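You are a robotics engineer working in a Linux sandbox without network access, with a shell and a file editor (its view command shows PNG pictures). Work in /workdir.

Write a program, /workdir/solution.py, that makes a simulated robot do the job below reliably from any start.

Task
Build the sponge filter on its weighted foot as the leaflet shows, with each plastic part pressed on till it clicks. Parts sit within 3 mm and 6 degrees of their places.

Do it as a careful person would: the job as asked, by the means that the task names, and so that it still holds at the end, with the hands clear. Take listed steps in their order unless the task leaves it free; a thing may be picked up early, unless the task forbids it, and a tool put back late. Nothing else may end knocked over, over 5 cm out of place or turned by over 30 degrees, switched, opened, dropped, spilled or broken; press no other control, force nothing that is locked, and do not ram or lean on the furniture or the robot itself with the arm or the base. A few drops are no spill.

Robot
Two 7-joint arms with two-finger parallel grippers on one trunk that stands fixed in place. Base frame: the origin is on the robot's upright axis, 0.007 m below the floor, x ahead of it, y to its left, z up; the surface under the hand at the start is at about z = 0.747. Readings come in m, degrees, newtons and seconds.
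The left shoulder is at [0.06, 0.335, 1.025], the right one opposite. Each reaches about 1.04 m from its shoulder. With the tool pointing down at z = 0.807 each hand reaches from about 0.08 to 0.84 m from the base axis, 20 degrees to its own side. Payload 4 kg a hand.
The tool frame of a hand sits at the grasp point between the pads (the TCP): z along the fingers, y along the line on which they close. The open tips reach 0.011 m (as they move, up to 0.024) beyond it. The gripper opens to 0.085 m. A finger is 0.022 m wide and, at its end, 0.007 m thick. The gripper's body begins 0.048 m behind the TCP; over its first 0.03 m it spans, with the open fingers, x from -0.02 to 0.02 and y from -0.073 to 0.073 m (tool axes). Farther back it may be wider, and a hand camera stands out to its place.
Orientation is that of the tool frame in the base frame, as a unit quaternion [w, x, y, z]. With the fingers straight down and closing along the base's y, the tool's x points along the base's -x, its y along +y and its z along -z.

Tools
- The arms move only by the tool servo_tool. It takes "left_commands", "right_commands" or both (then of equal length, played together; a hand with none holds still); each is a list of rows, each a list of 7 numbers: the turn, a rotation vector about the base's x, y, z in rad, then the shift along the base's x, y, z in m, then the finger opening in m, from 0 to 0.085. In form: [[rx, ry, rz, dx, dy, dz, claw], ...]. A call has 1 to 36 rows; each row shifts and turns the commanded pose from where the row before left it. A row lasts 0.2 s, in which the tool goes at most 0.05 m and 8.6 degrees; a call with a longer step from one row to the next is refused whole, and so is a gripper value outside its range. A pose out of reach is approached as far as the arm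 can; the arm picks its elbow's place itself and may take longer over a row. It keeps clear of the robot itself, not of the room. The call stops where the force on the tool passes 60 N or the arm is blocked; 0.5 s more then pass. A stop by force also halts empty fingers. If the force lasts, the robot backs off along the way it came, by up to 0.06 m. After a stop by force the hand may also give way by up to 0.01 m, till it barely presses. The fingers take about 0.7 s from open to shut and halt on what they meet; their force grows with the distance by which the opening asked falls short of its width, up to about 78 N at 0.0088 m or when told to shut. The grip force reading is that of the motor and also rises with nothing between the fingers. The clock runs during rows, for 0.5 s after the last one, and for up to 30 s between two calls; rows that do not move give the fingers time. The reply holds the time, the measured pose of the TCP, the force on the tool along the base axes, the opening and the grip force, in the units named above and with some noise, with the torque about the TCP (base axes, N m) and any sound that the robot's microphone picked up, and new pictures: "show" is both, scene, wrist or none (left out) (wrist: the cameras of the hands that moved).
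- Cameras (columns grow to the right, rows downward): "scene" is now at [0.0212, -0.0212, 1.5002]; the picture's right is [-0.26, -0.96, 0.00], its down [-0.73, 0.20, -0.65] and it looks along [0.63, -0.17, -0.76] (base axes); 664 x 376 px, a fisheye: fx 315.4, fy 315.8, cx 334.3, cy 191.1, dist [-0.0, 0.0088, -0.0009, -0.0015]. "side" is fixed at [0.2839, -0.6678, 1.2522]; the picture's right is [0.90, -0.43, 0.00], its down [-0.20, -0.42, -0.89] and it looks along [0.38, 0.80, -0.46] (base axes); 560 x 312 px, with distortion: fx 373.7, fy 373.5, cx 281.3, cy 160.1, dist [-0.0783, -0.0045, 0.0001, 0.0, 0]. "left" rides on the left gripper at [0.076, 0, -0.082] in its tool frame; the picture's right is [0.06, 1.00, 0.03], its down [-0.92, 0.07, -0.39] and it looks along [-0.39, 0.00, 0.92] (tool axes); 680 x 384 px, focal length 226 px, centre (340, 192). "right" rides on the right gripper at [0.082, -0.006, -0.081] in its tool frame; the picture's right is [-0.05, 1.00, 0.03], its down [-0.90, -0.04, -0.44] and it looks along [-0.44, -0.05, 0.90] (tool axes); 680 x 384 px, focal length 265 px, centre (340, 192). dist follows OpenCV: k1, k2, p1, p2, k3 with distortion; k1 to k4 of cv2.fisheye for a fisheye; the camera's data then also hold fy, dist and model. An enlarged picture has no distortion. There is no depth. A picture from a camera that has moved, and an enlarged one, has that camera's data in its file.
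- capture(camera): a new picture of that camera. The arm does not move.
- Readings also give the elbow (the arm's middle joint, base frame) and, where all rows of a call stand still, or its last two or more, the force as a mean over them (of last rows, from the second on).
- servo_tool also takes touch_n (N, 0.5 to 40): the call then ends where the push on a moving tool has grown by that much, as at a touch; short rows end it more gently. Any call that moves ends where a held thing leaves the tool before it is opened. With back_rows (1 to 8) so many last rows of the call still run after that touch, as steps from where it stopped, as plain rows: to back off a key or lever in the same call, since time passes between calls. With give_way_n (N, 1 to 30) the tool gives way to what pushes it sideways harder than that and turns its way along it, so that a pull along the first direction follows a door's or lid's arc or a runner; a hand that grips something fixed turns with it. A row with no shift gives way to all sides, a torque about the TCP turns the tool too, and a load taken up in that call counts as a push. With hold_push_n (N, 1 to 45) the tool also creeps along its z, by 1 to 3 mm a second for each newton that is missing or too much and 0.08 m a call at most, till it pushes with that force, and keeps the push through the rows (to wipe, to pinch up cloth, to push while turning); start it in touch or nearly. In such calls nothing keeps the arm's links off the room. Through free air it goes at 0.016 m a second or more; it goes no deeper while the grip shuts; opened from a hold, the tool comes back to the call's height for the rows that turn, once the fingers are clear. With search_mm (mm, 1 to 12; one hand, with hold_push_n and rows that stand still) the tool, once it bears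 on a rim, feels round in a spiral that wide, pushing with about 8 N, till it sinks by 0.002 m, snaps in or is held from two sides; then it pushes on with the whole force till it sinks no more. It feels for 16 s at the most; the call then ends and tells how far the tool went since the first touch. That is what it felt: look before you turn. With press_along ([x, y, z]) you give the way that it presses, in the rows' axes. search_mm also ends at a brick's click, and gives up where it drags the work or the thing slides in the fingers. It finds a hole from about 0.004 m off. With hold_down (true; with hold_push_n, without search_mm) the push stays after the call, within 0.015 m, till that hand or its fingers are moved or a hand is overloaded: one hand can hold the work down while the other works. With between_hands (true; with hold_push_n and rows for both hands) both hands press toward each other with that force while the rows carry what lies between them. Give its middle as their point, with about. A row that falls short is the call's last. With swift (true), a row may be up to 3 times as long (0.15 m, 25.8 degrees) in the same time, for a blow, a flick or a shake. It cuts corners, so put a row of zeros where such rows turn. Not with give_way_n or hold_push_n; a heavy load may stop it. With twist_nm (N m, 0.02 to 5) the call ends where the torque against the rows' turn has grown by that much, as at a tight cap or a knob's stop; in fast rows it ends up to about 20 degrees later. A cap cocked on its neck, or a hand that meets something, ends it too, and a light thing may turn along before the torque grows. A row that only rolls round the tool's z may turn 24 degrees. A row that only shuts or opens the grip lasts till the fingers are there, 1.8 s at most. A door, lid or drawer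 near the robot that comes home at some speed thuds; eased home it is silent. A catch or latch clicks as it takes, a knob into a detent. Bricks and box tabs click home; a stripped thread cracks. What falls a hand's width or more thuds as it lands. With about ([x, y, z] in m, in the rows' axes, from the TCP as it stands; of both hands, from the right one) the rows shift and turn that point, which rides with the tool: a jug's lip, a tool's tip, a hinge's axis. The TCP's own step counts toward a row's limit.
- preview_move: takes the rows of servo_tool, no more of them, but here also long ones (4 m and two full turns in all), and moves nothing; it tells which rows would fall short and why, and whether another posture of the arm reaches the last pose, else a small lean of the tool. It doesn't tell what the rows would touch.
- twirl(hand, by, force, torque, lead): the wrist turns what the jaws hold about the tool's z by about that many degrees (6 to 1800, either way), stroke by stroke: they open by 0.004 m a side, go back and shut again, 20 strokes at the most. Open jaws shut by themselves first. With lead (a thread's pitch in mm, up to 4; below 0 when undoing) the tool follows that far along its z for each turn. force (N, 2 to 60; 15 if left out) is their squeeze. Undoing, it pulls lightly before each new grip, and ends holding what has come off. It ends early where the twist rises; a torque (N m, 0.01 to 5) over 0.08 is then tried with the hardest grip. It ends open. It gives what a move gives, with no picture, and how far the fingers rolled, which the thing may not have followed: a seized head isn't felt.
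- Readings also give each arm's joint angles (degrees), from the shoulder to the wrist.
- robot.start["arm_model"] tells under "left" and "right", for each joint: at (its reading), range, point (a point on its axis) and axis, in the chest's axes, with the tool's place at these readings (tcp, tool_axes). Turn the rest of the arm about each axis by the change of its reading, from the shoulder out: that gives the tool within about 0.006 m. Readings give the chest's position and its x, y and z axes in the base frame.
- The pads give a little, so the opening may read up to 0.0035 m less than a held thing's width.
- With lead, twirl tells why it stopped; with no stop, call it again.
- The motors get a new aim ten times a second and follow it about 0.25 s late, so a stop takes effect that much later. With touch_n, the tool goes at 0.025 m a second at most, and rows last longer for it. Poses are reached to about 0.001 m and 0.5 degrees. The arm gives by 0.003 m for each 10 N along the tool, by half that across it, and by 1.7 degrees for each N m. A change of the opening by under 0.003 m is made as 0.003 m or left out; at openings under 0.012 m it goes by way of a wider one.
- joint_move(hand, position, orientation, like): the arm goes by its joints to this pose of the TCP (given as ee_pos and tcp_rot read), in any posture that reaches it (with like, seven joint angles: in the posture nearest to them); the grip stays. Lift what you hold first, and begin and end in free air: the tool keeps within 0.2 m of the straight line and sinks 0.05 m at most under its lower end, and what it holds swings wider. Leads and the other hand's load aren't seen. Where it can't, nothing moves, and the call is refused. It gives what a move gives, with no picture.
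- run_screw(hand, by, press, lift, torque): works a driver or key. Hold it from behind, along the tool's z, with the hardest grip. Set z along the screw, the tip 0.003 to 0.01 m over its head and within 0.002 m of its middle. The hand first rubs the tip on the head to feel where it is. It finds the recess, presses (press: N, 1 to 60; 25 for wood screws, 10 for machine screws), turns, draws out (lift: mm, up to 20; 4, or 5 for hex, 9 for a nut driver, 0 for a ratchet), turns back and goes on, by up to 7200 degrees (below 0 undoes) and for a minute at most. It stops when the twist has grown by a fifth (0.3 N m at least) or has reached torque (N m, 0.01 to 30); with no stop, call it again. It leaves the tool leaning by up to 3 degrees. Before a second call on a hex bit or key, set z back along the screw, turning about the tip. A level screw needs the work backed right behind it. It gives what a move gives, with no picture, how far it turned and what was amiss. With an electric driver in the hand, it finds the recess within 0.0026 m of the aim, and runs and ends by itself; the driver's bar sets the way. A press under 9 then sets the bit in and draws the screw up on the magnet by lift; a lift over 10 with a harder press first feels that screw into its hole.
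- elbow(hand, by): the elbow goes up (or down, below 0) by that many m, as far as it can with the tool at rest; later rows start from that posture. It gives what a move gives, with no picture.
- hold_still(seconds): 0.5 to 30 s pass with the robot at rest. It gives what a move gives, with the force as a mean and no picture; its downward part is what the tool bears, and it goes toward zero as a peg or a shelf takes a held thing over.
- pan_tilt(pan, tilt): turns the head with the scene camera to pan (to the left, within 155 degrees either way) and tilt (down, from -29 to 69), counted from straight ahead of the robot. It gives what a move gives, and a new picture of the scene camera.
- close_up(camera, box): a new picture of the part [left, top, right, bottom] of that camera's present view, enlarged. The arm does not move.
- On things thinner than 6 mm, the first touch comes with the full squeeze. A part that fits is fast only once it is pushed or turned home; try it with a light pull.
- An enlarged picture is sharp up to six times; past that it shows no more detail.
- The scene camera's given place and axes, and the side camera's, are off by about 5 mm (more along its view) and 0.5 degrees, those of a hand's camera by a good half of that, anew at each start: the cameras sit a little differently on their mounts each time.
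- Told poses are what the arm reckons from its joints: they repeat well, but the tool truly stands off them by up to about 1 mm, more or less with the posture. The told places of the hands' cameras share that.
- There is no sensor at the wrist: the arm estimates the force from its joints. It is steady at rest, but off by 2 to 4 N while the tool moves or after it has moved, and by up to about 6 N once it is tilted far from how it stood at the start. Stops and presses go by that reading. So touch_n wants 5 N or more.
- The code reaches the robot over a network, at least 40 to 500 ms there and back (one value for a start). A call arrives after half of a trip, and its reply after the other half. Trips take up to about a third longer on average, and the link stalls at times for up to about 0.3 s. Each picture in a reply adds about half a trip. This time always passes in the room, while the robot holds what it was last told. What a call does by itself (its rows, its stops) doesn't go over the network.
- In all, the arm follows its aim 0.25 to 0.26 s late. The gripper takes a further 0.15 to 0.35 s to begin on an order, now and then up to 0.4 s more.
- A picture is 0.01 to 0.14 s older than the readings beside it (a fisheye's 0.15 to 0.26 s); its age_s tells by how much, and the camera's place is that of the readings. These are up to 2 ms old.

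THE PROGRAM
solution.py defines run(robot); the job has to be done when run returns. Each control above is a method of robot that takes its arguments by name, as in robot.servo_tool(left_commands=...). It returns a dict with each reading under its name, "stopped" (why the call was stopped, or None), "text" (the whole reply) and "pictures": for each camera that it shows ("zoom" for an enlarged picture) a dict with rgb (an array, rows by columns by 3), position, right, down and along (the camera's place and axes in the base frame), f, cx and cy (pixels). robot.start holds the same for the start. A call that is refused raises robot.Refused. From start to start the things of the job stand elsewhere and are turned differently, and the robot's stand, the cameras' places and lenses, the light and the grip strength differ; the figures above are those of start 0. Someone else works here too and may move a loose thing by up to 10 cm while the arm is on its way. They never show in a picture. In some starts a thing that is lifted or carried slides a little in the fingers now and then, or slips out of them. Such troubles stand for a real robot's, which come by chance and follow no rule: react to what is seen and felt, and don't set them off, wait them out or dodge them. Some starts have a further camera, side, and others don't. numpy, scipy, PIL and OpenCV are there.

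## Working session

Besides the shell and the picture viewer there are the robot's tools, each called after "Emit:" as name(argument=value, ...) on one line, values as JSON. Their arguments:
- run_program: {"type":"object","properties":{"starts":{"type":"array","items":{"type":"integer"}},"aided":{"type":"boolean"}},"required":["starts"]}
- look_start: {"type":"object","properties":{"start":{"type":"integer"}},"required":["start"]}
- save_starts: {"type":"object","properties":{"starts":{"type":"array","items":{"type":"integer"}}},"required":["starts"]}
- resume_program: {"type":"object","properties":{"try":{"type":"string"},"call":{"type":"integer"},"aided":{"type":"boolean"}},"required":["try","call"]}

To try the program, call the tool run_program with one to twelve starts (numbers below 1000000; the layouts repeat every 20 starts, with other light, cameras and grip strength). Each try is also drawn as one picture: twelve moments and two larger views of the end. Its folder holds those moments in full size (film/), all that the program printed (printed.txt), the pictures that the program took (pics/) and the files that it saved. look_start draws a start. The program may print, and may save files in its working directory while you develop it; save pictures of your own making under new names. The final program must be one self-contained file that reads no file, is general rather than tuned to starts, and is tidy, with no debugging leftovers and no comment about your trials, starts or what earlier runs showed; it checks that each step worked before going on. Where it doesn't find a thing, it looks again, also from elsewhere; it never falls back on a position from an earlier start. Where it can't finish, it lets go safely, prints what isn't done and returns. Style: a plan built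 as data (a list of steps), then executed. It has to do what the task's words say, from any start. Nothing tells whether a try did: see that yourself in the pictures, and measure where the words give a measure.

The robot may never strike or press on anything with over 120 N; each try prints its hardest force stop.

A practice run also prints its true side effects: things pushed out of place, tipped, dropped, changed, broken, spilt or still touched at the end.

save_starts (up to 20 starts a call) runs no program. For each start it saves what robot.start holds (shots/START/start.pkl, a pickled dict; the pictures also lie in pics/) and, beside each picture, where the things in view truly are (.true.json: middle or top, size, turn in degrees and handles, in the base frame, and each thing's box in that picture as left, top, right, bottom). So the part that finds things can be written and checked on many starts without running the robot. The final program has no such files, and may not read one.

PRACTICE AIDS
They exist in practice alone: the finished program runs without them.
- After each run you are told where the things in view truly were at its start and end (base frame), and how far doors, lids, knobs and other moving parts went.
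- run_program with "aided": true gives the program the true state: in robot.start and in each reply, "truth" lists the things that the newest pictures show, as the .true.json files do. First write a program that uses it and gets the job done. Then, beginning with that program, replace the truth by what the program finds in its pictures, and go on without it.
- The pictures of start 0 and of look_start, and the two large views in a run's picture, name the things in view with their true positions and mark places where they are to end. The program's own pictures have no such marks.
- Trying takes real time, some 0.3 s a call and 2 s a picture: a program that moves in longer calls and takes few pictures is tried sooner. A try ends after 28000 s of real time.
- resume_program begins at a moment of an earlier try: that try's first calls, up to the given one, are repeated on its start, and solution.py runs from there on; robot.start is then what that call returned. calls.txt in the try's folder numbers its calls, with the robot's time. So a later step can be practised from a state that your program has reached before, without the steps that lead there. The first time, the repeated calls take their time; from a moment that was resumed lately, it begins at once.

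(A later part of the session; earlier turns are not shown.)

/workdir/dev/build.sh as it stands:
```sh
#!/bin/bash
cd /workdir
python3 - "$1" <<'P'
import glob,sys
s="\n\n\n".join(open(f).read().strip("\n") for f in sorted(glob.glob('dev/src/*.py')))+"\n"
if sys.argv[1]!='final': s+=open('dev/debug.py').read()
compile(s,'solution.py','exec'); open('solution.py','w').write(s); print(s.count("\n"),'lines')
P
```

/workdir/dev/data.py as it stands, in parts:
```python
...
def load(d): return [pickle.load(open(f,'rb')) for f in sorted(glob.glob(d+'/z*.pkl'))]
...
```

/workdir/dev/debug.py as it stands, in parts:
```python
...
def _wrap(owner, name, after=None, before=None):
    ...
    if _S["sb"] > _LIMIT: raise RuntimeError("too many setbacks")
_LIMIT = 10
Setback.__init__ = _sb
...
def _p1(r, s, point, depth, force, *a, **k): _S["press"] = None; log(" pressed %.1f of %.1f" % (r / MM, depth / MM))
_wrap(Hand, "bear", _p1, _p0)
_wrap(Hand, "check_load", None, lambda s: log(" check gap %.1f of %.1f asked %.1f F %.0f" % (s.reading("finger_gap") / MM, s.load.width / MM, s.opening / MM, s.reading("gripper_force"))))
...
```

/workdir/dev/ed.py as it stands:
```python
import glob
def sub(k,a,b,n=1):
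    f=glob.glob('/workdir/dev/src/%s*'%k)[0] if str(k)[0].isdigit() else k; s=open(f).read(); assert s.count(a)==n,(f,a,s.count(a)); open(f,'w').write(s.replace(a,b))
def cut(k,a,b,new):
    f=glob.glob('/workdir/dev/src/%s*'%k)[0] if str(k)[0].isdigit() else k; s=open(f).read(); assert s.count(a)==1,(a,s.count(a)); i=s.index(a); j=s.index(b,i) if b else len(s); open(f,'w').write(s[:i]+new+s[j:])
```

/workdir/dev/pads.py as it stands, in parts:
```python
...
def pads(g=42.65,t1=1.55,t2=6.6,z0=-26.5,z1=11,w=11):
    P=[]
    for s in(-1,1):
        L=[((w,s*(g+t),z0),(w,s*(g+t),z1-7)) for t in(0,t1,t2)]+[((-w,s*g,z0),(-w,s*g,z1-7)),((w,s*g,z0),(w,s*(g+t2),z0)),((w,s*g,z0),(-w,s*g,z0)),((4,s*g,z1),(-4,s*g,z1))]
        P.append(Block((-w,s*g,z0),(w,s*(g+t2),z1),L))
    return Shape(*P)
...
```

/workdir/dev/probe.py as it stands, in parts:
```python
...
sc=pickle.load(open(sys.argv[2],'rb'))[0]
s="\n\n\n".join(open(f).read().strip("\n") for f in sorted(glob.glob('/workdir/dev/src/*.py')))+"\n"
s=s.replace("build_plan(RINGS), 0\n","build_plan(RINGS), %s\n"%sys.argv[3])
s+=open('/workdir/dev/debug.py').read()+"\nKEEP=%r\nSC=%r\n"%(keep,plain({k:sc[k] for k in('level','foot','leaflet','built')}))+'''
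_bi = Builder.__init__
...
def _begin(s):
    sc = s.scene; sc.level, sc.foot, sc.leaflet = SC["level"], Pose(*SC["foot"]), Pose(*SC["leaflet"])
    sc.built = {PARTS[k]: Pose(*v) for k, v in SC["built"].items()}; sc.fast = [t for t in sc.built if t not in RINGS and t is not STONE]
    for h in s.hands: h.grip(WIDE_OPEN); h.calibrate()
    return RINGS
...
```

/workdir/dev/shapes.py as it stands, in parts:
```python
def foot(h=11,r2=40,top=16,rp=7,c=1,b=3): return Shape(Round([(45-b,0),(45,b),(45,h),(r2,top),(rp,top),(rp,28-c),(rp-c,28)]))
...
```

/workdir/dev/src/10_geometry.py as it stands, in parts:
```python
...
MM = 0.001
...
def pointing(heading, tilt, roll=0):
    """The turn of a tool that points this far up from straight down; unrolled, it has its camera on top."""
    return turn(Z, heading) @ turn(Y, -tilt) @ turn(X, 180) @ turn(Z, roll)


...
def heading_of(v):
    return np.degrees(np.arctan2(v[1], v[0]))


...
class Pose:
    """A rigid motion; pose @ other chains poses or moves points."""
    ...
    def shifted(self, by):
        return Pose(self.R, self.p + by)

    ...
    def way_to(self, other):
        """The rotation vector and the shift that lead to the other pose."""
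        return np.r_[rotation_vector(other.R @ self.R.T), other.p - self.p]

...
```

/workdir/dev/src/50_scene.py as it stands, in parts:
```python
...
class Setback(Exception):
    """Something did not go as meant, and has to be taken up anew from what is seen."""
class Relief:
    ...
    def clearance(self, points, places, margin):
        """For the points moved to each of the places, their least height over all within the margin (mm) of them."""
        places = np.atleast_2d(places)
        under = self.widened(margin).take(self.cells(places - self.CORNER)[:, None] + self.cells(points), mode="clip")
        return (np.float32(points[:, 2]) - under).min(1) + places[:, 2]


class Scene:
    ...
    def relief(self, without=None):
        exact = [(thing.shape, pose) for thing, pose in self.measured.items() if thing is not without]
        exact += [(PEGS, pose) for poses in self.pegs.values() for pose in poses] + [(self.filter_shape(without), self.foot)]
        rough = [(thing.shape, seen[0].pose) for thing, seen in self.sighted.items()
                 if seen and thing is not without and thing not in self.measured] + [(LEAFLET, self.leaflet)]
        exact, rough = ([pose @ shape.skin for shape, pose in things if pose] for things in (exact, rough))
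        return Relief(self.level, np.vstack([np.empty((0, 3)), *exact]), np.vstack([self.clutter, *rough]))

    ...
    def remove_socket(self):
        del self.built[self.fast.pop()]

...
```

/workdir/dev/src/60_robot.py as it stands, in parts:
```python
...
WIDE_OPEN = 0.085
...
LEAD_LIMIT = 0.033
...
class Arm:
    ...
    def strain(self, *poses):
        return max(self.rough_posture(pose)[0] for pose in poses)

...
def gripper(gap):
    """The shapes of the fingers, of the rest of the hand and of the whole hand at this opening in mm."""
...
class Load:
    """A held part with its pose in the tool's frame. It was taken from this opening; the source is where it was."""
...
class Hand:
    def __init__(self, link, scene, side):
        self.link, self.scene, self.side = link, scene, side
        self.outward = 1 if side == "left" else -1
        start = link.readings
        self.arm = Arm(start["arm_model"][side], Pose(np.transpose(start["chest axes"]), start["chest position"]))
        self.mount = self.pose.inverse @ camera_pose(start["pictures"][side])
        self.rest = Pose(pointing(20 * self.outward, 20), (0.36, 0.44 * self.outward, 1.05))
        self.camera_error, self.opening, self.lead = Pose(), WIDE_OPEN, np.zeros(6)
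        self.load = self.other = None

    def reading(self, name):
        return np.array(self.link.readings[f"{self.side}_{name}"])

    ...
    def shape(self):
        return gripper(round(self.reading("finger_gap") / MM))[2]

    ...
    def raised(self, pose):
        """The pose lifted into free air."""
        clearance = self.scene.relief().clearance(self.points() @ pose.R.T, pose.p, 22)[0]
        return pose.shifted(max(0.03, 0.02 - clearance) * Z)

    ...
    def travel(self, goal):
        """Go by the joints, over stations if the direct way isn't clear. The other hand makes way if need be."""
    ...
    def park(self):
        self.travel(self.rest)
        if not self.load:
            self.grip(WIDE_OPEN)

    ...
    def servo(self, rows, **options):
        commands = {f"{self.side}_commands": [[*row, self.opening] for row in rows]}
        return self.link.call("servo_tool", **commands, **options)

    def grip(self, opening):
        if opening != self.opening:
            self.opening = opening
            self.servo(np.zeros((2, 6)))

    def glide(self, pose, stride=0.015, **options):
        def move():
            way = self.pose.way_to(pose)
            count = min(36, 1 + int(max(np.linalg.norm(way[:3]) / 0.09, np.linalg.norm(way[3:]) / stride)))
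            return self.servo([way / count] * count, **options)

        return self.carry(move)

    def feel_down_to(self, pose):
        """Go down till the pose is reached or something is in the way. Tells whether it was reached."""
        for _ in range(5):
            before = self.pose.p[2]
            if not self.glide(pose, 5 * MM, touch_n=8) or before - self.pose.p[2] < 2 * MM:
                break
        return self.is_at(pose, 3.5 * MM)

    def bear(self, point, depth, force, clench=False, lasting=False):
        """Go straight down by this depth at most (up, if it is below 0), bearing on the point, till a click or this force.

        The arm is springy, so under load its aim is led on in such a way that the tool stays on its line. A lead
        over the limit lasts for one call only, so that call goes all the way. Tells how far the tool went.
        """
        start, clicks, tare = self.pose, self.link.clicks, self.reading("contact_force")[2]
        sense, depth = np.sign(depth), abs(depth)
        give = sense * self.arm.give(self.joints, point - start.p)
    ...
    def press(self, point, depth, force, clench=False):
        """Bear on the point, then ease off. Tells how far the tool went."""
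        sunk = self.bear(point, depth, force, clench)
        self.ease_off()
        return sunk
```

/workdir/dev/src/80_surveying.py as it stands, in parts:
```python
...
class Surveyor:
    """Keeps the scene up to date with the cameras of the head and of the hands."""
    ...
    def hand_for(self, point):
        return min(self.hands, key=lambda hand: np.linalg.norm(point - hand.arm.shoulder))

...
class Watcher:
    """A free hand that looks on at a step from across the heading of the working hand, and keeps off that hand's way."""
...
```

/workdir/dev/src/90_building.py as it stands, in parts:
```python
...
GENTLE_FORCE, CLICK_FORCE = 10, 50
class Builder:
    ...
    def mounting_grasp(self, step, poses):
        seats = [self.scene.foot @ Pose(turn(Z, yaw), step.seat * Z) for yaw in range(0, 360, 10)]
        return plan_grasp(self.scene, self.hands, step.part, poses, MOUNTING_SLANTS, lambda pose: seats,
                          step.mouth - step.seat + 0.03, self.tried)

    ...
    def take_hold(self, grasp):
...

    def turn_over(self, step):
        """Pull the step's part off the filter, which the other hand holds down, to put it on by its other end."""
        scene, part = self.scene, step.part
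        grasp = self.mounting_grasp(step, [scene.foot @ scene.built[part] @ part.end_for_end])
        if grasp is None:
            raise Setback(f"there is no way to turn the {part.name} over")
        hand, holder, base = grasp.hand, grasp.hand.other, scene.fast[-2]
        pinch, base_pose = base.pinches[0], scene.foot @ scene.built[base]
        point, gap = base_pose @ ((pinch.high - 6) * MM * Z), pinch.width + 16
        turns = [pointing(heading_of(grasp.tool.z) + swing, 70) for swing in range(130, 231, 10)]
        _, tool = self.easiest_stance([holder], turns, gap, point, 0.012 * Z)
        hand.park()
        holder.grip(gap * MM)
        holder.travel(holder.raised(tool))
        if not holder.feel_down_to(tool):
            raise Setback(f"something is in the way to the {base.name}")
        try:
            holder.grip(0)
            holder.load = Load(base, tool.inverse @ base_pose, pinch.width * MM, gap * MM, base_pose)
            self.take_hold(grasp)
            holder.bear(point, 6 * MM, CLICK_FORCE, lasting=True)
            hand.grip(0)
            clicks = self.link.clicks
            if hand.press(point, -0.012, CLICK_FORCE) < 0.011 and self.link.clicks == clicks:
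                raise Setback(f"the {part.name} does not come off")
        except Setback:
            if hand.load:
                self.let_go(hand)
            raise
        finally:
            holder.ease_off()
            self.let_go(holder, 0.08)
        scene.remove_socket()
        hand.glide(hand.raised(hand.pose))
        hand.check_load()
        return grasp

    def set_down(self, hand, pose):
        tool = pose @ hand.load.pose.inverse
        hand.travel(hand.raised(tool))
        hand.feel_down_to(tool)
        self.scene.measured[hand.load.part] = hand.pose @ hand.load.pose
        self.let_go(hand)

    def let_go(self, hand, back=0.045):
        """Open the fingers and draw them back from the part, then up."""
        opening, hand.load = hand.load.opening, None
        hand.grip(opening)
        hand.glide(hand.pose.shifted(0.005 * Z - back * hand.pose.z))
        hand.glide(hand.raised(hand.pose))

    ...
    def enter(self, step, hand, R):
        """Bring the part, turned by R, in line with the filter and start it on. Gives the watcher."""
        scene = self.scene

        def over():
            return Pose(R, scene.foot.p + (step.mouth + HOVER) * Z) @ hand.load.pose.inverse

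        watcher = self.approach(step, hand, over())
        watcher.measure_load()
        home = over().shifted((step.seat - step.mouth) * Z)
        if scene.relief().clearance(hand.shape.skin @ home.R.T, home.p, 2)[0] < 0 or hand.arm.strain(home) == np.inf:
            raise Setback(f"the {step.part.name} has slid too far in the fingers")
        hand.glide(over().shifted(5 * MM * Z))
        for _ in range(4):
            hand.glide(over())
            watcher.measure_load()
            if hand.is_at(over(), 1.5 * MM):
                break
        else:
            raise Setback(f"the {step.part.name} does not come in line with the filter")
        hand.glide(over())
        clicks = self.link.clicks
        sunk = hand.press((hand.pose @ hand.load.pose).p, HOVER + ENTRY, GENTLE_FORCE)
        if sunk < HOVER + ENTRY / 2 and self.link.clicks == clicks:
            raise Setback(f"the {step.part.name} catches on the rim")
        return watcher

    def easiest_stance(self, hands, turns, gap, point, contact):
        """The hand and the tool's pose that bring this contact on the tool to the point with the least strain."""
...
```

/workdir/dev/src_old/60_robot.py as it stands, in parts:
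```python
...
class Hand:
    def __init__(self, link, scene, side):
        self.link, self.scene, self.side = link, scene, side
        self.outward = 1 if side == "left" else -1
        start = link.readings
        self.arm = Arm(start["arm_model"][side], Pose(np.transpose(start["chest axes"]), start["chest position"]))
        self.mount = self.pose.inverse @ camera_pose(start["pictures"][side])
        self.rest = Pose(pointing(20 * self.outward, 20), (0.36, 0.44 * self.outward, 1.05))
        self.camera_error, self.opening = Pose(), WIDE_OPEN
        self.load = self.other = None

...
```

```bash
cd /workdir; cat > /tmp/e4.py <<'E'
import sys; sys.path.insert(0,'/workdir/dev')
from ed import *
cut(60,"    def bear(self, point",None,'''    def press(self, point, depth, force, clench=False, meanwhile=None):
        """Go straight down by this depth at most, bearing on the point, till a click or this force; then ease off.

        The arm is springy, so under load its aim is led on in such a way that the tool stays on its line. A lead
        over the limit lasts for one call only: that call goes all the way, unless something is to be done meanwhile.
        Tells how far the tool went.
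        """
        start, clicks, tare = self.pose, self.link.clicks, self.reading("contact_force")[2]
        give = self.arm.give(self.joints, point - start.p)
        aim, gone, drift = np.zeros((3, 6))
        for _ in range(60):
            sunk, borne = -gone[5], max((aim[5] - gone[5]) / give[5], 0)
            felt = self.reading("contact_force")[2] - tare
            if self.link.clicks > clicks or sunk > depth - 0.3 * MM or max(felt, 0.6 * borne) > force:
                break
            if clench and borne > 7:
                self.grip(0)
            if np.linalg.norm((give * (borne + 4) - drift)[3:]) > LEAD_LIMIT:
                if meanwhile:
                    break
                wanted = give * force * np.clip(borne / max(felt, 1), 0.75, 1.1) - drift
            elif borne > 3:
                wanted = give * (borne + 4) - drift
            else:
                stride = min(np.clip(min(sunk, depth - sunk) / 3, 2.5 * MM, 0.015), depth - sunk + 0.3 * MM)
                wanted = np.r_[-drift[:5], give[5] * borne - stride]
            wanted[5] -= sunk
            count = 1 + int(abs(aim[5] - wanted[5]) / (8 * MM))
            stopped = self.servo([(wanted - aim) / count] * count)["stopped"]
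            gone = start.way_to(self.pose)
            aim = gone if stopped else wanted
            drift[:5] += 0.4 * gone[:5]
            if stopped and "left the tool" not in stopped:
                break
        if meanwhile:
            meanwhile()
            if self.reading("contact_force")[2] - tare < felt / 2:
                aim = gone
        self.servo([(gone - aim) / 3] * 3)
        return -gone[5]

    def pull_off(self):
        """Pull the held part straight up till it comes off its seat. If it doesn't, let go of it."""
        height = self.pose.p[2]
        self.grip(0)
        self.servo(np.zeros((20, 6)), hold_push_n=45, press_along=Z)
        if self.pose.p[2] < height + 0.02 or self.reading("finger_gap") < self.load.width / 2:
            self.grip(self.load.opening)
            self.load = None
''')
sub(60,"self.camera_error, self.opening, self.lead = Pose(), WIDE_OPEN, np.zeros(6)","self.camera_error, self.opening = Pose(), WIDE_OPEN")
cut(90,"    def turn_over(self, step):","    def set_down",'''    def turn_over(self, step):
        """Pull the step's part off the filter, which the other hand holds down, to put it on by its other end."""
        scene, part = self.scene, step.part
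        Watcher(scene, self.surveyor.hand_for(scene.foot.p), step)
        grasp = self.mounting_grasp(step, [scene.foot @ scene.built[part] @ part.end_for_end])
        if grasp is None:
            raise Setback(f"there is no way to turn the {part.name} over")
        hand, holder = grasp.hand, grasp.hand.other
        hand.park()
        point = self.steady(holder, scene.fast[-2], heading_of(-grasp.tool.z))
        try:
            self.take_hold(grasp)
            holder.press(point, 6 * MM, CLICK_FORCE, meanwhile=hand.pull_off)
            if hand.load:
                scene.remove_socket()
        finally:
            self.let_go(holder, 0.08)
        if not hand.load:
            raise Setback(f"the {part.name} does not come off")
        return grasp

    def steady(self, hand, part, heading):
        """Take a part of the filter by the top of its side, from about this heading. Gives the point between the pads."""
        pinch, pose = part.pinches[0], self.scene.foot @ self.scene.built[part]
        point, gap = pose @ ((pinch.high - 6) * MM * Z), pinch.width + 20
        turns = [pointing(heading + swing, 70) for swing in range(-50, 51, 10)]
        _, tool = self.easiest_stance([hand], turns, gap, point, 0.012 * Z)
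        hand.grip(gap * MM)
        hand.travel(hand.raised(tool))
        if not hand.feel_down_to(tool):
            raise Setback(f"something is in the way to the {part.name}")
        hand.grip(0)
        hand.load = Load(part, tool.inverse @ pose, pinch.width * MM, gap * MM, pose)
        return point

''')
sub('/workdir/dev/debug.py','_wrap(Hand, "bear", _p1, _p0)','_wrap(Hand, "press", _p1, _p0)')
E
python3 /tmp/e4.py; cat > /tmp/x.py <<'E'
def _begin2(s):
    for h in s.hands: h.grip(0.06)
    for h in s.hands: h.glide(h.pose.shifted(-0.08 * h.pose.z))
    return _begin(s)
Surveyor.begin = _begin2
E
python3 dev/probe.py 9 runs/023_start9/d025_scene.pkl 6 /tmp/x.py
```

```text
(no output)
```

Emit:
resume_program(try="023_start9", call=850, aided=true)

```text
start 9: the program ran to its end; ended at 1682 s after 371 calls; force stops 0; side effects: sf elbow is still touched; picture: runs/027_start9/film.png
truly, at the start (base frame, m): weighted filter foot middle [0.612, 0.08, 0.756], turned 140.0 degrees; ceramic ring middle [0.759, 0.331, 0.761], turned 63.0 degrees; coarse sponge middle [0.724, 0.252, 0.769], turned 119.0 degrees; fine sponge middle [0.64, 0.359, 0.765], turned 30.0 degrees; air stone middle [0.715, -0.14, 0.766], turned 26.0 degrees; slotted core middle [0.684, -0.184, 0.801], turned 162.0 degrees; sponge cap middle [0.677, -0.056, 0.772], turned 115.0 degrees; lift tube middle [0.756, -0.115, 0.752], turned 120.0 degrees; outlet spout middle [0.541, -0.138, 0.763], turned -11.0 degrees; air inlet middle [0.538, -0.23, 0.759], turned -78.0 degrees; tube board middle [0.624, -0.143, 0.75], turned -78.0 degrees; sponge board middle [0.652, 0.305, 0.746], turned -121.0 degrees; teal t-shirt middle [0.725, -0.418, 0.777], its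 own corners (two of the hem, then the upper outer ends) [[0.751, -0.478, 0.743], [0.703, -0.428, 0.743], [0.735, -0.312, 0.743], [0.764, -0.393, 0.743]], the middle of its top edge [0.747, -0.402, 0.819], 17% lying open
truly, at the end (base frame, m): weighted filter foot middle [0.612, 0.081, 0.756], turned 140.0 degrees; ceramic ring middle [0.612, 0.081, 0.768], turned 85.0 degrees; coarse sponge middle [0.612, 0.081, 0.796], turned 77.0 degrees; fine sponge middle [0.612, 0.08, 0.828], turned 45.0 degrees; sponge cap middle [0.612, 0.081, 0.864], turned 128.0 degrees; lift tube middle [0.612, 0.081, 0.903], turned -74.0 degrees; outlet spout middle [0.619, 0.083, 0.987], turned 20.0 degrees; air inlet middle [0.539, -0.23, 0.759], turned 5.0 degrees; tube board middle [0.624, -0.143, 0.75], turned -78.0 degrees; sponge board middle [0.652, 0.305, 0.746], turned -121.0 degrees; sponge filter leaflet middle [0.919, 0.093, 0.875], turned -89.0 degrees; teal t-shirt middle [0.725, -0.418, 0.777], its own corners (two of the hem, then the upper outer ends) [[0.751, -0.478, 0.743], [0.703, -0.428, 0.743], [0.735, -0.312, 0.743], [0.764, -0.393, 0.743]], the middle of its top edge [0.747, -0.402, 0.819], 17% lying open
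The lift tube is home.
Setback: the outlet spout has slid too far in the fingers.
Setback: the outlet spout has slid too far in the fingers.
CRASH
```

```bash
cd /workdir; dev/L 027 ' jm | pr | follow True| map | pegs | measured |calib'
```

```text
#### 027_start9
1113.2 ===== lift tube
1113.2 TURN OVER
1123.3 GRASP lift tube right cost 1.9 w 20/34 in tool [-15.8 0. 4.1] pick tilt 80 roll 0 place tilt 100 hd 55 1.4s 1
1147.4 again 0.56 [0.7 -2.3 -1.3] err[0.5 -1.3 -1.] tilt 179.8/180 d002
1151.4 again 0.49 [0.2 -0.3 0.] err[0.8 -1.6 -1.] tilt 179.9/180 d003
1169.4 ! servo_tool None heard pop
1170.6 pressed 0.1 of 6.0
1184.7 SETBACK joint_move was refused: it found no way there; nothing moved
1197.1 held 0.78 sup [71. 79.] d [0.1 0.3 -0.4] [0.1 -0.1 0.] rel [-0.2 1.6 175.] TRUE[-1. 1. 176.] 0  views 52/47 -60/30 -100/20 d004
1206.4 held 0.76 sup [67. 72.] d [-0.2 0.6 0.1] [0.1 0.2 -0.] rel [0. -0.1 147.5] TRUE[0. 0. 148.] 0  views 54/38 -100/20 -60/30 d005
1213.7 pressed 10.2 of 9.0
1220.0 ! servo_tool None heard snap
1221.2 pressed 3.9 of 6.7
1230.4 INSPECT 0.71 sup [71. 77.] d [0.2 -0.4 -0.5] [0. 0.1 -1.7] rel [0.1 -0.1 132.9] TRUE[0. 0. 133.] 0  views -60/31 -100/20 d006
1230.4 ===== outlet spout
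1274.2 GRASP outlet spout left cost 4.7 w 27/41 in tool [2.9 0. 17.7] pick tilt 14 roll -2 place tilt 75 hd -55 0.2s 10
1296.1 again 0.66 [-0.4 -0.6 -0.6] err[-5.7 -4.4 1.6] tilt 89.8/90 d011
1299.7 again 0.78 [-0.2 0.3 0.1] err[-5.8 -4.1 1.7] tilt 90.2/90 d012
1304.0 check gap 26.5 of 27.0 asked 22.0 F 22
1331.5 held 0.67 sup [72. 77.] d [-1.2 -1.4 0.] [-0.9 1.2 0.3] rel [-6.5 6.8 224.9] TRUE[0. 9. 225.] 2  views -55/57 62/23 105/23 d013
1331.5 SETBACK the outlet spout has slid too far in the fingers
1346.0 held 0.71 sup [85. 77.] d [-0.2 -1.1 0.] [0.1 -0. -0.] rel [0.4 -0.2 225.7] TRUE[7. 2. 226.] 0  views -55/60 64/23 104/33 d014
1346.0 SETBACK the outlet spout has slid too far in the fingers
1360.2 held 0.70 sup [84. 76.] d [-0.9 0.1 0.1] [1.8 1.2 0.1] rel [-0.3 -0.3 225.4] TRUE[6. 2. 226.] 0  views -54/60 64/23 104/33 d015
1360.2 SETBACK the outlet spout has slid too far in the fingers
1374.3 held 0.71 sup [84. 77.] d [-0.1 -1.4 -0.3] [0.1 0.1 -0.] rel [-0.2 -0.3 225.6] TRUE[6. 2. 226.] 0  views -54/60 64/23 104/33 d016
1374.3 SETBACK the outlet spout has slid too far in the fingers
1407.9 INSPECT NONE 0.22 sup [30.] d [-6. 0.8 -24.6] [-0.7 0.5 -47.5] rel [-2.8 1.9 171.4] TRUE[64. 357. -8.] 90  views 65/23 38/53 d017
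1438.6 GRASP outlet spout left cost 6.4 w 27/41 in tool [2.7 -0. 19.2] pick tilt 25 roll -4 place tilt 65 hd -55 0.2s 21
1457.8 again 0.74 [-0.1 -0.4 -0.1] err[-5.8 -4.2 1.6] tilt 90.2/90 d022
1461.4 again 0.78 [0.1 0.1 0.1] err[-5.7 -4.1 1.7] tilt 90.2/90 d023
1465.9 check gap 26.0 of 27.0 asked 22.0 F 23
1491.7 held 0.71 sup [75. 77.] d [-0.7 0.1 -0.1] [1.8 1.1 -0.1] rel [-7.4 6.7 224.8] TRUE[-1. 9. 225.] 4  views -54/65 62/24 105/23 d024
1491.7 SETBACK the outlet spout has slid too far in the fingers
1506.5 held 0.69 sup [82. 76.] d [-1. 0.3 0.1] [1.9 1.3 -0.3] rel [0.1 -0.3 224.8] TRUE[7. 2. 225.] 0  views -56/65 65/23 106/33 d025
1506.5 SETBACK the outlet spout has slid too far in the fingers
1520.7 held 0.70 sup [83. 76.] d [-0.7 -0.5 0.1] [1.9 1.4 -0.1] rel [0.4 0.4 225.2] TRUE[7. 2. 226.] 0  views -56/65 66/23 106/33 d026
1520.7 SETBACK the outlet spout has slid too far in the fingers
1535.0 held 0.70 sup [77. 76.] d [-0.5 -1.3 0.2] [-0.1 0. 0.1] rel [-0.1 -0.1 224.7] TRUE[7. 2. 225.] 0  views -55/65 66/23 107/43 d027
1535.0 SETBACK the outlet spout has slid too far in the fingers
1569.5 INSPECT NONE 0.22 sup [30.] d [-0.2 -1. -18.3] [0.7 -0.3 -47.7] rel [-3.1 1.7 172.] TRUE[64. 359. -8.] 90  views 65/23 38/53 d028
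1600.2 GRASP outlet spout left cost 8.7 w 27/41 in tool [2.7 0. 18.2] pick tilt 25 roll -4 place tilt 65 hd -55 0.2s 32
1618.8 again 0.74 [-0. 0.1 -0.1] err[-6.3 -3.6 1.7] tilt 90.3/90 d033
1622.6 again 0.79 [0. -0.2 0.1] err[-6.2 -3.8 1.8] tilt 90.2/90 d034
1626.6 check gap 26.0 of 27.0 asked 22.0 F 22
1652.4 held 0.69 sup [71. 75.] d [-0.5 -0.6 -0.3] [-0.5 0.6 0.1] rel [-7. 6.6 224.6] TRUE[0. 8. 225.] 1  views -54/65 62/23 105/23 d035
1652.4 SETBACK the outlet spout has slid too far in the fingers
1666.8 held 0.70 sup [78. 75.] d [-0.7 -0.3 0.] [1.9 1.3 -0.1] rel [0.2 -0.1 225.2] TRUE[7. 2. 226.] 0  views -55/68 65/23 105/33 d036
1666.8 SETBACK the outlet spout has slid too far in the fingers
1681.3 held 0.71 sup [79. 77.] d [-0.6 -0.3 0.] [1.9 1.3 -0.] rel [0. 0.4 224.9] TRUE[7. 2. 225.] 0  views -55/68 65/23 105/33 d037
1681.3 SETBACK the outlet spout has slid too far in the fingers
1681.3 CRASH limit
1681.3 END real 685 cpu 91
```

```bash
cd /workdir; cat > /tmp/e5.py <<'E'
import sys; sys.path.insert(0,'/workdir/dev')
from ed import *
sub(90,"        if scene.relief().clearance(hand.shape.skin @ home.R.T, home.p, 2)[0] < 0 or hand.arm.strain(home) == np.inf:",
"        skin = gripper(round(hand.load.width / MM))[2].skin\n        if scene.relief().clearance(skin @ home.R.T, home.p, 0)[0] < 0 or hand.arm.strain(home) == np.inf:")
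sub('/workdir/dev/debug.py','_LIMIT = 10','_LIMIT = 12')
E
python3 /tmp/e5.py; dev/build.sh; rm -rf runs/00[2-9]*/pics runs/01*/pics
```

```text
2130 lines
```

Emit:
run_program(starts=[20,21,23,24,26,27,28,30,31,33], aided=true)

```text
start 20: the program ran to its end; ended at 508 s after 286 calls; force stops 0; side effects: sf core is still touched; picture: runs/028_start20/film.png
truly, at the start (base frame, m): weighted filter foot middle [0.699, 0.025, 0.761], turned 95.0 degrees; ceramic ring middle [0.561, 0.247, 0.766], turned -110.0 degrees; coarse sponge middle [0.662, 0.219, 0.774], turned -134.0 degrees; fine sponge middle [0.729, 0.312, 0.77], turned -41.0 degrees; air stone middle [0.606, -0.201, 0.771], turned 71.0 degrees; slotted core middle [0.719, -0.184, 0.806], turned -46.0 degrees; sponge cap middle [0.671, -0.136, 0.777], turned -17.0 degrees; lift tube middle [0.765, -0.148, 0.766], turned -10.0 degrees; outlet spout middle [0.63, -0.267, 0.761], turned -10.0 degrees; air inlet middle [0.645, -0.06, 0.755], turned 63.0 degrees; tube board middle [0.669, -0.159, 0.756], turned -80.0 degrees; teal t-shirt middle [0.768, -0.436, 0.782], its own corners (two of the hem, then the upper outer ends) [[0.795, -0.494, 0.749], [0.745, -0.446, 0.748], [0.774, -0.33, 0.749], [0.806, -0.41, 0.748]], the middle of its top edge [0.788, -0.419, 0.824], 17% lying open; sponge board middle [0.662, 0.269, 0.752], turned -83.0 degrees
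truly, at the end (base frame, m): weighted filter foot middle [0.699, 0.025, 0.761], turned 95.0 degrees; ceramic ring middle [0.561, 0.247, 0.766], turned -110.0 degrees; coarse sponge middle [0.662, 0.219, 0.774], turned -134.0 degrees; fine sponge middle [0.729, 0.312, 0.77], turned -41.0 degrees; air stone middle [0.606, -0.201, 0.771], turned 71.0 degrees; slotted core middle [0.699, 0.026, 0.829], turned -83.0 degrees; sponge cap middle [0.671, -0.136, 0.777], turned -17.0 degrees; lift tube middle [0.767, -0.148, 0.766], turned 16.0 degrees; outlet spout middle [0.63, -0.267, 0.761], turned -10.0 degrees; air inlet middle [0.645, -0.06, 0.755], turned 63.0 degrees; tube board middle [0.669, -0.159, 0.756], turned -80.0 degrees; sponge filter leaflet middle [0.916, 0.068, 0.88], turned -86.0 degrees; sponge board middle [0.662, 0.269, 0.752], turned -83.0 degrees
Setback: the left hand finds no clear way.
Setback: the right hand finds no clear way.
Setback: the left arm does not go that way.
Setback: the left hand finds no clear way.
Setback: the left hand finds no clear way.
CRASH

start 21: the program ran to its end; ended at 1874 s after 1228 calls; force stops 0; side effects: none; picture: runs/028_start21/film.png
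truly, at the start (base frame, m): weighted filter foot middle [0.638, 0.108, 0.746], turned 178.0 degrees; ceramic ring middle [0.517, 0.356, 0.751], turned -98.0 degrees; coarse sponge middle [0.648, 0.21, 0.756], turned 79.0 degrees; fine sponge middle [0.693, 0.372, 0.755], turned 58.0 degrees; air stone middle [0.603, -0.132, 0.756], turned -100.0 degrees; slotted core middle [0.682, -0.173, 0.791], turned -91.0 degrees; sponge cap middle [0.526, -0.071, 0.762], turned 108.0 degrees; lift tube middle [0.591, -0.204, 0.75], turned 22.0 degrees; outlet spout middle [0.641, -0.199, 0.753], turned -15.0 degrees; air inlet middle [0.72, -0.051, 0.749], turned 46.0 degrees; sponge board middle [0.592, 0.314, 0.736], turned -99.0 degrees; tube board middle [0.629, -0.126, 0.74], turned -88.0 degrees; teal t-shirt middle [0.709, -0.414, 0.767], its own corners (two of the hem, then the upper outer ends) [[0.734, -0.474, 0.733], [0.686, -0.423, 0.733], [0.719, -0.308, 0.733], [0.748, -0.389, 0.733]], the middle of its top edge [0.73, -0.398, 0.808], 17% lying open; orange towel middle [0.711, 0.567, 0.753], its own corners [[0.618, 0.575, 0.733], [0.66, 0.486, 0.733], [0.727, 0.447, 0.735], [0.802, 0.642, 0.733]], 23% lying open
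truly, at the end (base frame, m): weighted filter foot middle [0.59, 0.14, 0.746], turned 179.0 degrees; ceramic ring middle [0.59, 0.14, 0.758], turned -117.0 degrees; coarse sponge middle [0.591, 0.14, 0.786], turned 148.0 degrees; fine sponge middle [0.59, 0.14, 0.818], turned -17.0 degrees; air stone middle [0.59, 0.141, 0.845], turned -48.0 degrees; slotted core middle [0.59, 0.14, 0.798], turned -103.0 degrees; sponge cap middle [0.59, 0.14, 0.854], turned 92.0 degrees; lift tube middle [0.59, 0.14, 0.893], turned -83.0 degrees; outlet spout middle [0.595, 0.146, 0.931], turned 50.0 degrees; air inlet middle [0.59, 0.14, 0.956], turned -141.0 degrees; sponge board middle [0.592, 0.314, 0.736], turned -99.0 degrees; teal t-shirt middle [0.709, -0.414, 0.767], its own corners (two of the hem, then the upper outer ends) [[0.734, -0.474, 0.733], [0.686, -0.423, 0.733], [0.719, -0.308, 0.733], [0.748, -0.389, 0.733]], the middle of its top edge [0.73, -0.398, 0.808], 17% lying open
Setback: the weighted foot is not to be found.
The slotted core is home.
The ceramic ring is home.
Setback: the coarse sponge is not in the fingers.
The coarse sponge is home.
The fine sponge is home.
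The air stone is home.
Setback: the sponge cap is not in the fingers.
The sponge cap is home.
The lift tube is home.
The outlet spout does not click; the part under it is turned over.
The lift tube is home.
The outlet spout is home.
The air inlet is home.
The sponge filter is built.

start 23: the program ran to its end; ended at 1199 s after 787 calls; force stops 0; side effects: none; picture: runs/028_start23/film.png
truly, at the start (base frame, m): weighted filter foot middle [0.64, 0.048, 0.755], turned -63.0 degrees; ceramic ring middle [0.602, 0.332, 0.76], turned 56.0 degrees; coarse sponge middle [0.798, 0.229, 0.768], turned -42.0 degrees; fine sponge middle [0.668, 0.274, 0.764], turned 89.0 degrees; air stone middle [0.621, -0.06, 0.765], turned -26.0 degrees; slotted core middle [0.715, -0.168, 0.8], turned -81.0 degrees; sponge cap middle [0.674, -0.086, 0.771], turned -67.0 degrees; lift tube middle [0.585, -0.234, 0.751], turned 98.0 degrees; outlet spout middle [0.592, -0.111, 0.762], turned 139.0 degrees; air inlet middle [0.776, -0.088, 0.749], turned -115.0 degrees; tube board middle [0.638, -0.133, 0.75], turned -97.0 degrees; teal t-shirt middle [0.729, -0.433, 0.776], its own corners (two of the hem, then the upper outer ends) [[0.75, -0.494, 0.743], [0.706, -0.441, 0.743], [0.745, -0.328, 0.743], [0.769, -0.411, 0.742]], the middle of its top edge [0.751, -0.418, 0.818], 17% lying open
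truly, at the end (base frame, m): weighted filter foot middle [0.64, 0.049, 0.755], turned -63.0 degrees; ceramic ring middle [0.639, 0.049, 0.767], turned 88.0 degrees; coarse sponge middle [0.639, 0.049, 0.795], turned -19.0 degrees; fine sponge middle [0.64, 0.049, 0.827], turned 81.0 degrees; slotted core middle [0.64, 0.049, 0.807], turned -47.0 degrees; sponge cap middle [0.64, 0.049, 0.863], turned -116.0 degrees; lift tube middle [0.64, 0.049, 0.903], turned -134.0 degrees; outlet spout middle [0.636, 0.055, 0.941], turned 121.0 degrees; air inlet middle [0.64, 0.049, 0.966], turned -141.0 degrees
The slotted core is home.
The ceramic ring is home.
The coarse sponge is home.
The fine sponge is home.
The air stone is home.
The sponge cap is home.
The lift tube is home.
The outlet spout is home.
The air inlet is home.
The sponge filter is built.

start 24: the program ran to its end; ended at 1450 s after 869 calls; force stops 0; side effects: none; picture: runs/028_start24/film.png
truly, at the start (base frame, m): weighted filter foot middle [0.735, -0.23, 0.756], turned -132.0 degrees; ceramic ring middle [0.725, -0.108, 0.757], turned -152.0 degrees; coarse sponge middle [0.878, 0.041, 0.769], turned 111.0 degrees; fine sponge middle [0.679, 0.05, 0.763], turned -145.0 degrees; air stone middle [0.557, -0.513, 0.766], turned 72.0 degrees; slotted core middle [0.71, -0.509, 0.801], turned 107.0 degrees; sponge cap middle [0.709, -0.422, 0.772], turned 98.0 degrees; lift tube middle [0.611, -0.416, 0.761], turned -67.0 degrees; outlet spout middle [0.666, -0.536, 0.763], turned -176.0 degrees; air inlet middle [0.636, -0.348, 0.75], turned -11.0 degrees; tube board middle [0.672, -0.466, 0.75], turned -103.0 degrees; sponge board middle [0.788, -0.014, 0.746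], turned -93.0 degrees
truly, at the end (base frame, m): weighted filter foot middle [0.735, -0.23, 0.756], turned -132.0 degrees; ceramic ring middle [0.735, -0.23, 0.768], turned -129.0 degrees; coarse sponge middle [0.735, -0.23, 0.796], turned 134.0 degrees; fine sponge middle [0.735, -0.231, 0.828], turned 168.0 degrees; air stone middle [0.734, -0.231, 0.855], turned 62.0 degrees; slotted core middle [0.735, -0.23, 0.808], turned 158.0 degrees; sponge cap middle [0.735, -0.23, 0.864], turned 156.0 degrees; lift tube middle [0.735, -0.23, 0.903], turned -116.0 degrees; outlet spout middle [0.731, -0.224, 0.941], turned 120.0 degrees; air inlet middle [0.735, -0.23, 0.966], turned -131.0 degrees; tube board middle [0.672, -0.466, 0.75], turned -103.0 degrees
The slotted core is home.
Setback: the ceramic ring is not to be found.
The ceramic ring is home.
The coarse sponge is home.
The fine sponge is home.
Setback: the left hand finds no clear way.
The air stone is home.
The sponge cap is home.
The lift tube is home.
The outlet spout is home.
The air inlet is home.
The sponge filter is built.

start 26: the program ran to its end; ended at 1388 s after 877 calls; force stops 0; side effects: none; picture: runs/028_start26/film.png
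truly, at the start (base frame, m): weighted filter foot middle [0.724, -0.208, 0.758], turned -114.0 degrees; ceramic ring middle [0.748, 0.049, 0.763], turned 49.0 degrees; coarse sponge middle [0.818, -0.08, 0.771], turned -135.0 degrees; fine sponge middle [0.661, -0.044, 0.767], turned 58.0 degrees; air stone middle [0.556, -0.462, 0.768], turned 84.0 degrees; slotted core middle [0.672, -0.489, 0.803], turned -78.0 degrees; sponge cap middle [0.588, -0.385, 0.774], turned 100.0 degrees; lift tube middle [0.714, -0.358, 0.754], turned 34.0 degrees; outlet spout middle [0.699, -0.557, 0.756], turned -140.0 degrees; air inlet middle [0.615, -0.469, 0.761], turned -155.0 degrees; tube board middle [0.604, -0.429, 0.753], turned -117.0 degrees; teal t-shirt middle [0.668, -0.729, 0.779], its own corners (two of the hem, then the upper outer ends) [[0.68, -0.793, 0.746], [0.644, -0.733, 0.746], [0.7, -0.628, 0.746], [0.711, -0.713, 0.745]], the middle of its top edge [0.692, -0.718, 0.821], 17% lying open
truly, at the end (base frame, m): weighted filter foot middle [0.723, -0.208, 0.758], turned -114.0 degrees; ceramic ring middle [0.723, -0.208, 0.77], turned 49.0 degrees; coarse sponge middle [0.723, -0.208, 0.798], turned -139.0 degrees; fine sponge middle [0.723, -0.208, 0.83], turned 59.0 degrees; air stone middle [0.723, -0.207, 0.858], turned 59.0 degrees; slotted core middle [0.723, -0.208, 0.811], turned -36.0 degrees; sponge cap middle [0.723, -0.208, 0.867], turned 104.0 degrees; lift tube middle [0.723, -0.208, 0.906], turned -81.0 degrees; outlet spout middle [0.516, -0.095, 0.764], turned 117.0 degrees; air inlet middle [0.614, -0.468, 0.762], turned 116.0 degrees; tube board middle [0.604, -0.429, 0.753], turned -117.0 degrees
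The slotted core is home.
The ceramic ring is home.
The coarse sponge is home.
The fine sponge is home.
The air stone is home.
The sponge cap is home.
The lift tube is home.
The outlet spout does not click; the part under it is turned over.
Setback: the lift tube does not come off.
Setback: there is no room for the hand at the filter.
Setback: there is no room for the hand at the filter.
Setback: there is no room for the hand at the filter.
Setback: there is no room for the hand at the filter.
Setback: there is no room for the hand at the filter.
Stopped, as there is no room for the hand at the filter. Not done: lift tube, outlet spout, air inlet.

start 27: the program ran to its end; ended at 1378 s after 887 calls; force stops 0; side effects: none; picture: runs/028_start27/film.png
truly, at the start (base frame, m): weighted filter foot middle [0.701, 0.167, 0.757], turned -73.0 degrees; ceramic ring middle [0.533, 0.342, 0.762], turned -147.0 degrees; coarse sponge middle [0.642, 0.369, 0.77], turned 116.0 degrees; fine sponge middle [0.709, 0.424, 0.766], turned 85.0 degrees; air stone middle [0.663, 0.043, 0.758], turned 51.0 degrees; slotted core middle [0.754, -0.102, 0.802], turned 97.0 degrees; sponge cap middle [0.587, -0.002, 0.773], turned -98.0 degrees; lift tube middle [0.862, -0.056, 0.753], turned -39.0 degrees; outlet spout middle [0.692, -0.154, 0.761], turned -128.0 degrees; air inlet middle [0.675, -0.094, 0.76], turned -158.0 degrees; tube board middle [0.674, -0.07, 0.752], turned -95.0 degrees; sponge board middle [0.623, 0.388, 0.748], turned -94.0 degrees
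truly, at the end (base frame, m): weighted filter foot middle [0.701, 0.167, 0.757], turned -73.0 degrees; ceramic ring middle [0.7, 0.167, 0.769], turned -178.0 degrees; coarse sponge middle [0.701, 0.167, 0.797], turned 115.0 degrees; fine sponge middle [0.701, 0.167, 0.829], turned 47.0 degrees; air stone middle [0.701, 0.167, 0.856], turned 33.0 degrees; slotted core middle [0.701, 0.167, 0.809], turned 79.0 degrees; sponge cap middle [0.701, 0.167, 0.865], turned -94.0 degrees; lift tube middle [0.701, 0.167, 0.904], turned 75.0 degrees; outlet spout middle [0.701, 0.174, 0.942], turned 91.0 degrees; air inlet middle [0.701, 0.167, 0.968], turned -120.0 degrees; sponge board middle [0.623, 0.388, 0.748], turned -94.0 degrees
Setback: the left hand finds no clear way.
The slotted core is home.
The ceramic ring is home.
The coarse sponge is home.
The fine sponge is home.
The air stone is home.
The sponge cap is home.
The lift tube is home.
The outlet spout is home.
The air inlet is home.
The sponge filter is built.

start 28: the program ran to its end; ended at 2146 s after 1254 calls; force stops 0; side effects: none; picture: runs/028_start28/film.png
truly, at the start (base frame, m): weighted filter foot middle [0.67, 0.053, 0.753], turned -139.0 degrees; ceramic ring middle [0.716, 0.224, 0.755], turned 56.0 degrees; coarse sponge middle [0.771, 0.339, 0.766], turned 177.0 degrees; fine sponge middle [0.607, 0.361, 0.762], turned 67.0 degrees; air stone middle [0.71, -0.198, 0.763], turned -108.0 degrees; slotted core middle [0.823, -0.151, 0.798], turned -42.0 degrees; sponge cap middle [0.633, -0.053, 0.76], turned 87.0 degrees; lift tube middle [0.741, -0.079, 0.758], turned -54.0 degrees; outlet spout middle [0.791, -0.213, 0.757], turned -34.0 degrees;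 air inlet middle [0.69, -0.168, 0.756], turned -49.0 degrees; tube board middle [0.743, -0.146, 0.748], turned -64.0 degrees
truly, at the end (base frame, m): weighted filter foot middle [0.731, 0.05, 0.753], turned -140.0 degrees; ceramic ring middle [0.731, 0.05, 0.765], turned 98.0 degrees; coarse sponge middle [0.731, 0.051, 0.793], turned 145.0 degrees; fine sponge middle [0.731, 0.05, 0.825], turned 72.0 degrees; air stone middle [0.731, 0.051, 0.852], turned -117.0 degrees; slotted core middle [0.731, 0.05, 0.805], turned -59.0 degrees; sponge cap middle [0.731, 0.05, 0.861], turned 74.0 degrees; lift tube middle [0.731, 0.05, 0.9], turned -136.0 degrees; outlet spout middle [0.735, 0.057, 0.939], turned 60.0 degrees; air inlet middle [0.731, 0.05, 0.964], turned -120.0 degrees
Setback: the weighted foot is not to be found.
Setback: the left hand finds no clear way.
The slotted core is home.
The ceramic ring is home.
The coarse sponge is home.
Setback: the fine sponge is not in the fingers.
The fine sponge is home.
The air stone is home.
The sponge cap is home.
The lift tube is home.
The outlet spout does not click; the part under it is turned over.
The lift tube is home.
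The outlet spout is home.
The air inlet is home.
The sponge filter is built.

start 30: the program ran to its end; ended at 570 s after 306 calls; force stops 0; side effects: sf core is still touched; picture: runs/028_start30/film.png
truly, at the start (base frame, m): weighted filter foot middle [0.694, -0.051, 0.757], turned 26.0 degrees; ceramic ring middle [0.699, 0.08, 0.762], turned 15.0 degrees; coarse sponge middle [0.754, 0.188, 0.761], turned -7.0 degrees; fine sponge middle [0.537, 0.137, 0.766], turned 97.0 degrees; air stone middle [0.683, -0.384, 0.767], turned 91.0 degrees; slotted core middle [0.648, -0.354, 0.802], turned 167.0 degrees; sponge cap middle [0.598, -0.308, 0.773], turned 47.0 degrees; lift tube middle [0.717, -0.211, 0.753], turned 149.0 degrees; outlet spout middle [0.491, -0.338, 0.763], turned 167.0 degrees; air inlet middle [0.529, -0.313, 0.76], turned 41.0 degrees; tube board middle [0.606, -0.307, 0.751], turned -112.0 degrees; sponge board middle [0.616, 0.162, 0.747], turned -95.0 degrees; teal t-shirt middle [0.684, -0.578, 0.778], its own corners (two of the hem, then the upper outer ends) [[0.707, -0.638, 0.744], [0.661, -0.586, 0.744], [0.699, -0.472, 0.744], [0.724, -0.555, 0.744]], the middle of its top edge [0.706, -0.563, 0.819], 17% lying open; sponge filter leaflet middle [0.882, -0.099, 0.875], turned -90.0 degrees
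truly, at the end (base frame, m): weighted filter foot middle [0.694, -0.051, 0.757], turned 26.0 degrees; ceramic ring middle [0.699, 0.08, 0.762], turned 15.0 degrees; coarse sponge middle [0.754, 0.188, 0.761], turned -7.0 degrees; fine sponge middle [0.537, 0.137, 0.766], turned 97.0 degrees; air stone middle [0.684, -0.384, 0.767], turned 91.0 degrees; slotted core middle [0.691, -0.053, 0.861], turned -178.0 degrees; sponge cap middle [0.598, -0.308, 0.773], turned 47.0 degrees; lift tube middle [0.717, -0.211, 0.753], turned 149.0 degrees; outlet spout middle [0.491, -0.338, 0.763], turned 167.0 degrees; air inlet middle [0.531, -0.313, 0.76], turned -13.0 degrees; sponge board middle [0.616, 0.162, 0.747], turned -95.0 degrees; sponge filter leaflet middle [0.882, -0.099, 0.875], turned -90.0 degrees; tube board middle [0.606, -0.307, 0.751], turned -112.0 degrees; orange towel middle [0.727, 0.403, 0.764], its own corners [[0.635, 0.415, 0.744], [0.673, 0.323, 0.744], [0.739, 0.282, 0.746], [0.822, 0.473, 0.744]], 23% lying open
Setback: the weighted foot is not to be found.
Setback: the filter is not where it was.
Setback: the left hand finds no clear way.
CRASH

start 31: the program ran to its end; ended at 2213 s after 1153 calls; force stops 0; side effects: none; picture: runs/028_start31/film.png
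truly, at the start (base frame, m): weighted filter foot middle [0.7, 0.037, 0.755], turned 158.0 degrees; ceramic ring middle [0.567, 0.151, 0.76], turned -55.0 degrees; coarse sponge middle [0.533, 0.249, 0.768], turned -67.0 degrees; fine sponge middle [0.66, 0.31, 0.763], turned 113.0 degrees; air stone middle [0.628, -0.198, 0.765], turned 0.0 degrees; slotted core middle [0.749, -0.269, 0.8], turned -77.0 degrees; sponge cap middle [0.794, -0.108, 0.762], turned 31.0 degrees; lift tube middle [0.764, -0.201, 0.76], turned -63.0 degrees; outlet spout middle [0.708, -0.302, 0.755], turned 13.0 degrees; air inlet middle [0.619, -0.135, 0.758], turned -78.0 degrees; tube board middle [0.697, -0.204, 0.749], turned -99.0 degrees; sponge board middle [0.64, 0.211, 0.745], turned -69.0 degrees
truly, at the end (base frame, m): weighted filter foot middle [0.699, 0.036, 0.755], turned 157.0 degrees; ceramic ring middle [0.699, 0.037, 0.767], turned -45.0 degrees; coarse sponge middle [0.699, 0.037, 0.795], turned -73.0 degrees; fine sponge middle [0.7, 0.037, 0.827], turned 124.0 degrees; air stone middle [0.699, 0.037, 0.854], turned -2.0 degrees; slotted core middle [0.699, 0.036, 0.807], turned -41.0 degrees; sponge cap middle [0.699, 0.036, 0.863], turned 16.0 degrees; lift tube middle [0.699, 0.036, 0.902], turned -120.0 degrees; outlet spout middle [0.702, 0.043, 0.94], turned 70.0 degrees; air inlet middle [0.699, 0.036, 0.965], turned -144.0 degrees
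The slotted core is home.
The ceramic ring is home.
The coarse sponge is home.
Setback: the fine sponge is not in the fingers.
The fine sponge is home.
The air stone is home.
The sponge cap is home.
The lift tube is home.
The outlet spout does not click; the part under it is turned over.
The lift tube is home.
The outlet spout is home.
The air inlet is home.
The sponge filter is built.

start 33: the program ran to its end; ended at 1784 s after 1158 calls; force stops 0; side effects: none; picture: runs/028_start33/film.png
truly, at the start (base frame, m): weighted filter foot middle [0.65, -0.11, 0.748], turned 170.0 degrees; ceramic ring middle [0.562, 0.117, 0.753], turned 141.0 degrees; coarse sponge middle [0.674, 0.032, 0.761], turned 83.0 degrees; fine sponge middle [0.774, 0.162, 0.752], turned -4.0 degrees; air stone middle [0.703, -0.359, 0.758], turned -59.0 degrees; slotted core middle [0.674, -0.365, 0.793], turned 122.0 degrees; sponge cap middle [0.577, -0.329, 0.764], turned -103.0 degrees; lift tube middle [0.548, -0.374, 0.753], turned 54.0 degrees; outlet spout middle [0.527, -0.411, 0.749], turned 94.0 degrees; air inlet middle [0.721, -0.422, 0.742], turned -14.0 degrees; teal t-shirt middle [0.676, -0.611, 0.769], its own corners (two of the hem, then the upper outer ends) [[0.695, -0.673, 0.735], [0.653, -0.619, 0.735], [0.696, -0.507, 0.735], [0.717, -0.591, 0.735]], the middle of its top edge [0.699, -0.598, 0.811], 17% lying open; tube board middle [0.607, -0.334, 0.742], turned -99.0 degrees; sponge board middle [0.653, 0.076, 0.738], turned -102.0 degrees
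truly, at the end (base frame, m): weighted filter foot middle [0.598, -0.061, 0.748], turned 165.0 degrees; ceramic ring middle [0.598, -0.061, 0.76], turned 142.0 degrees; coarse sponge middle [0.598, -0.061, 0.788], turned 65.0 degrees; fine sponge middle [0.597, -0.061, 0.82], turned -1.0 degrees; air stone middle [0.597, -0.061, 0.847], turned -34.0 degrees; slotted core middle [0.598, -0.061, 0.8], turned 126.0 degrees; sponge cap middle [0.598, -0.061, 0.856], turned -103.0 degrees; lift tube middle [0.598, -0.061, 0.895], turned -14.0 degrees; outlet spout middle [0.601, -0.054, 0.933], turned 61.0 degrees; air inlet middle [0.598, -0.061, 0.958], turned 2.0 degrees; tube board middle [0.607, -0.334, 0.742], turned -99.0 degrees
Setback: the weighted foot is not to be found.
The slotted core is home.
The ceramic ring is home.
The coarse sponge is home.
The fine sponge is home.
The air stone is home.
The sponge cap is home.
The lift tube is home.
The outlet spout does not click; the part under it is turned over.
The lift tube is home.
The outlet spout is home.
The air inlet is home.
The sponge filter is built.
```

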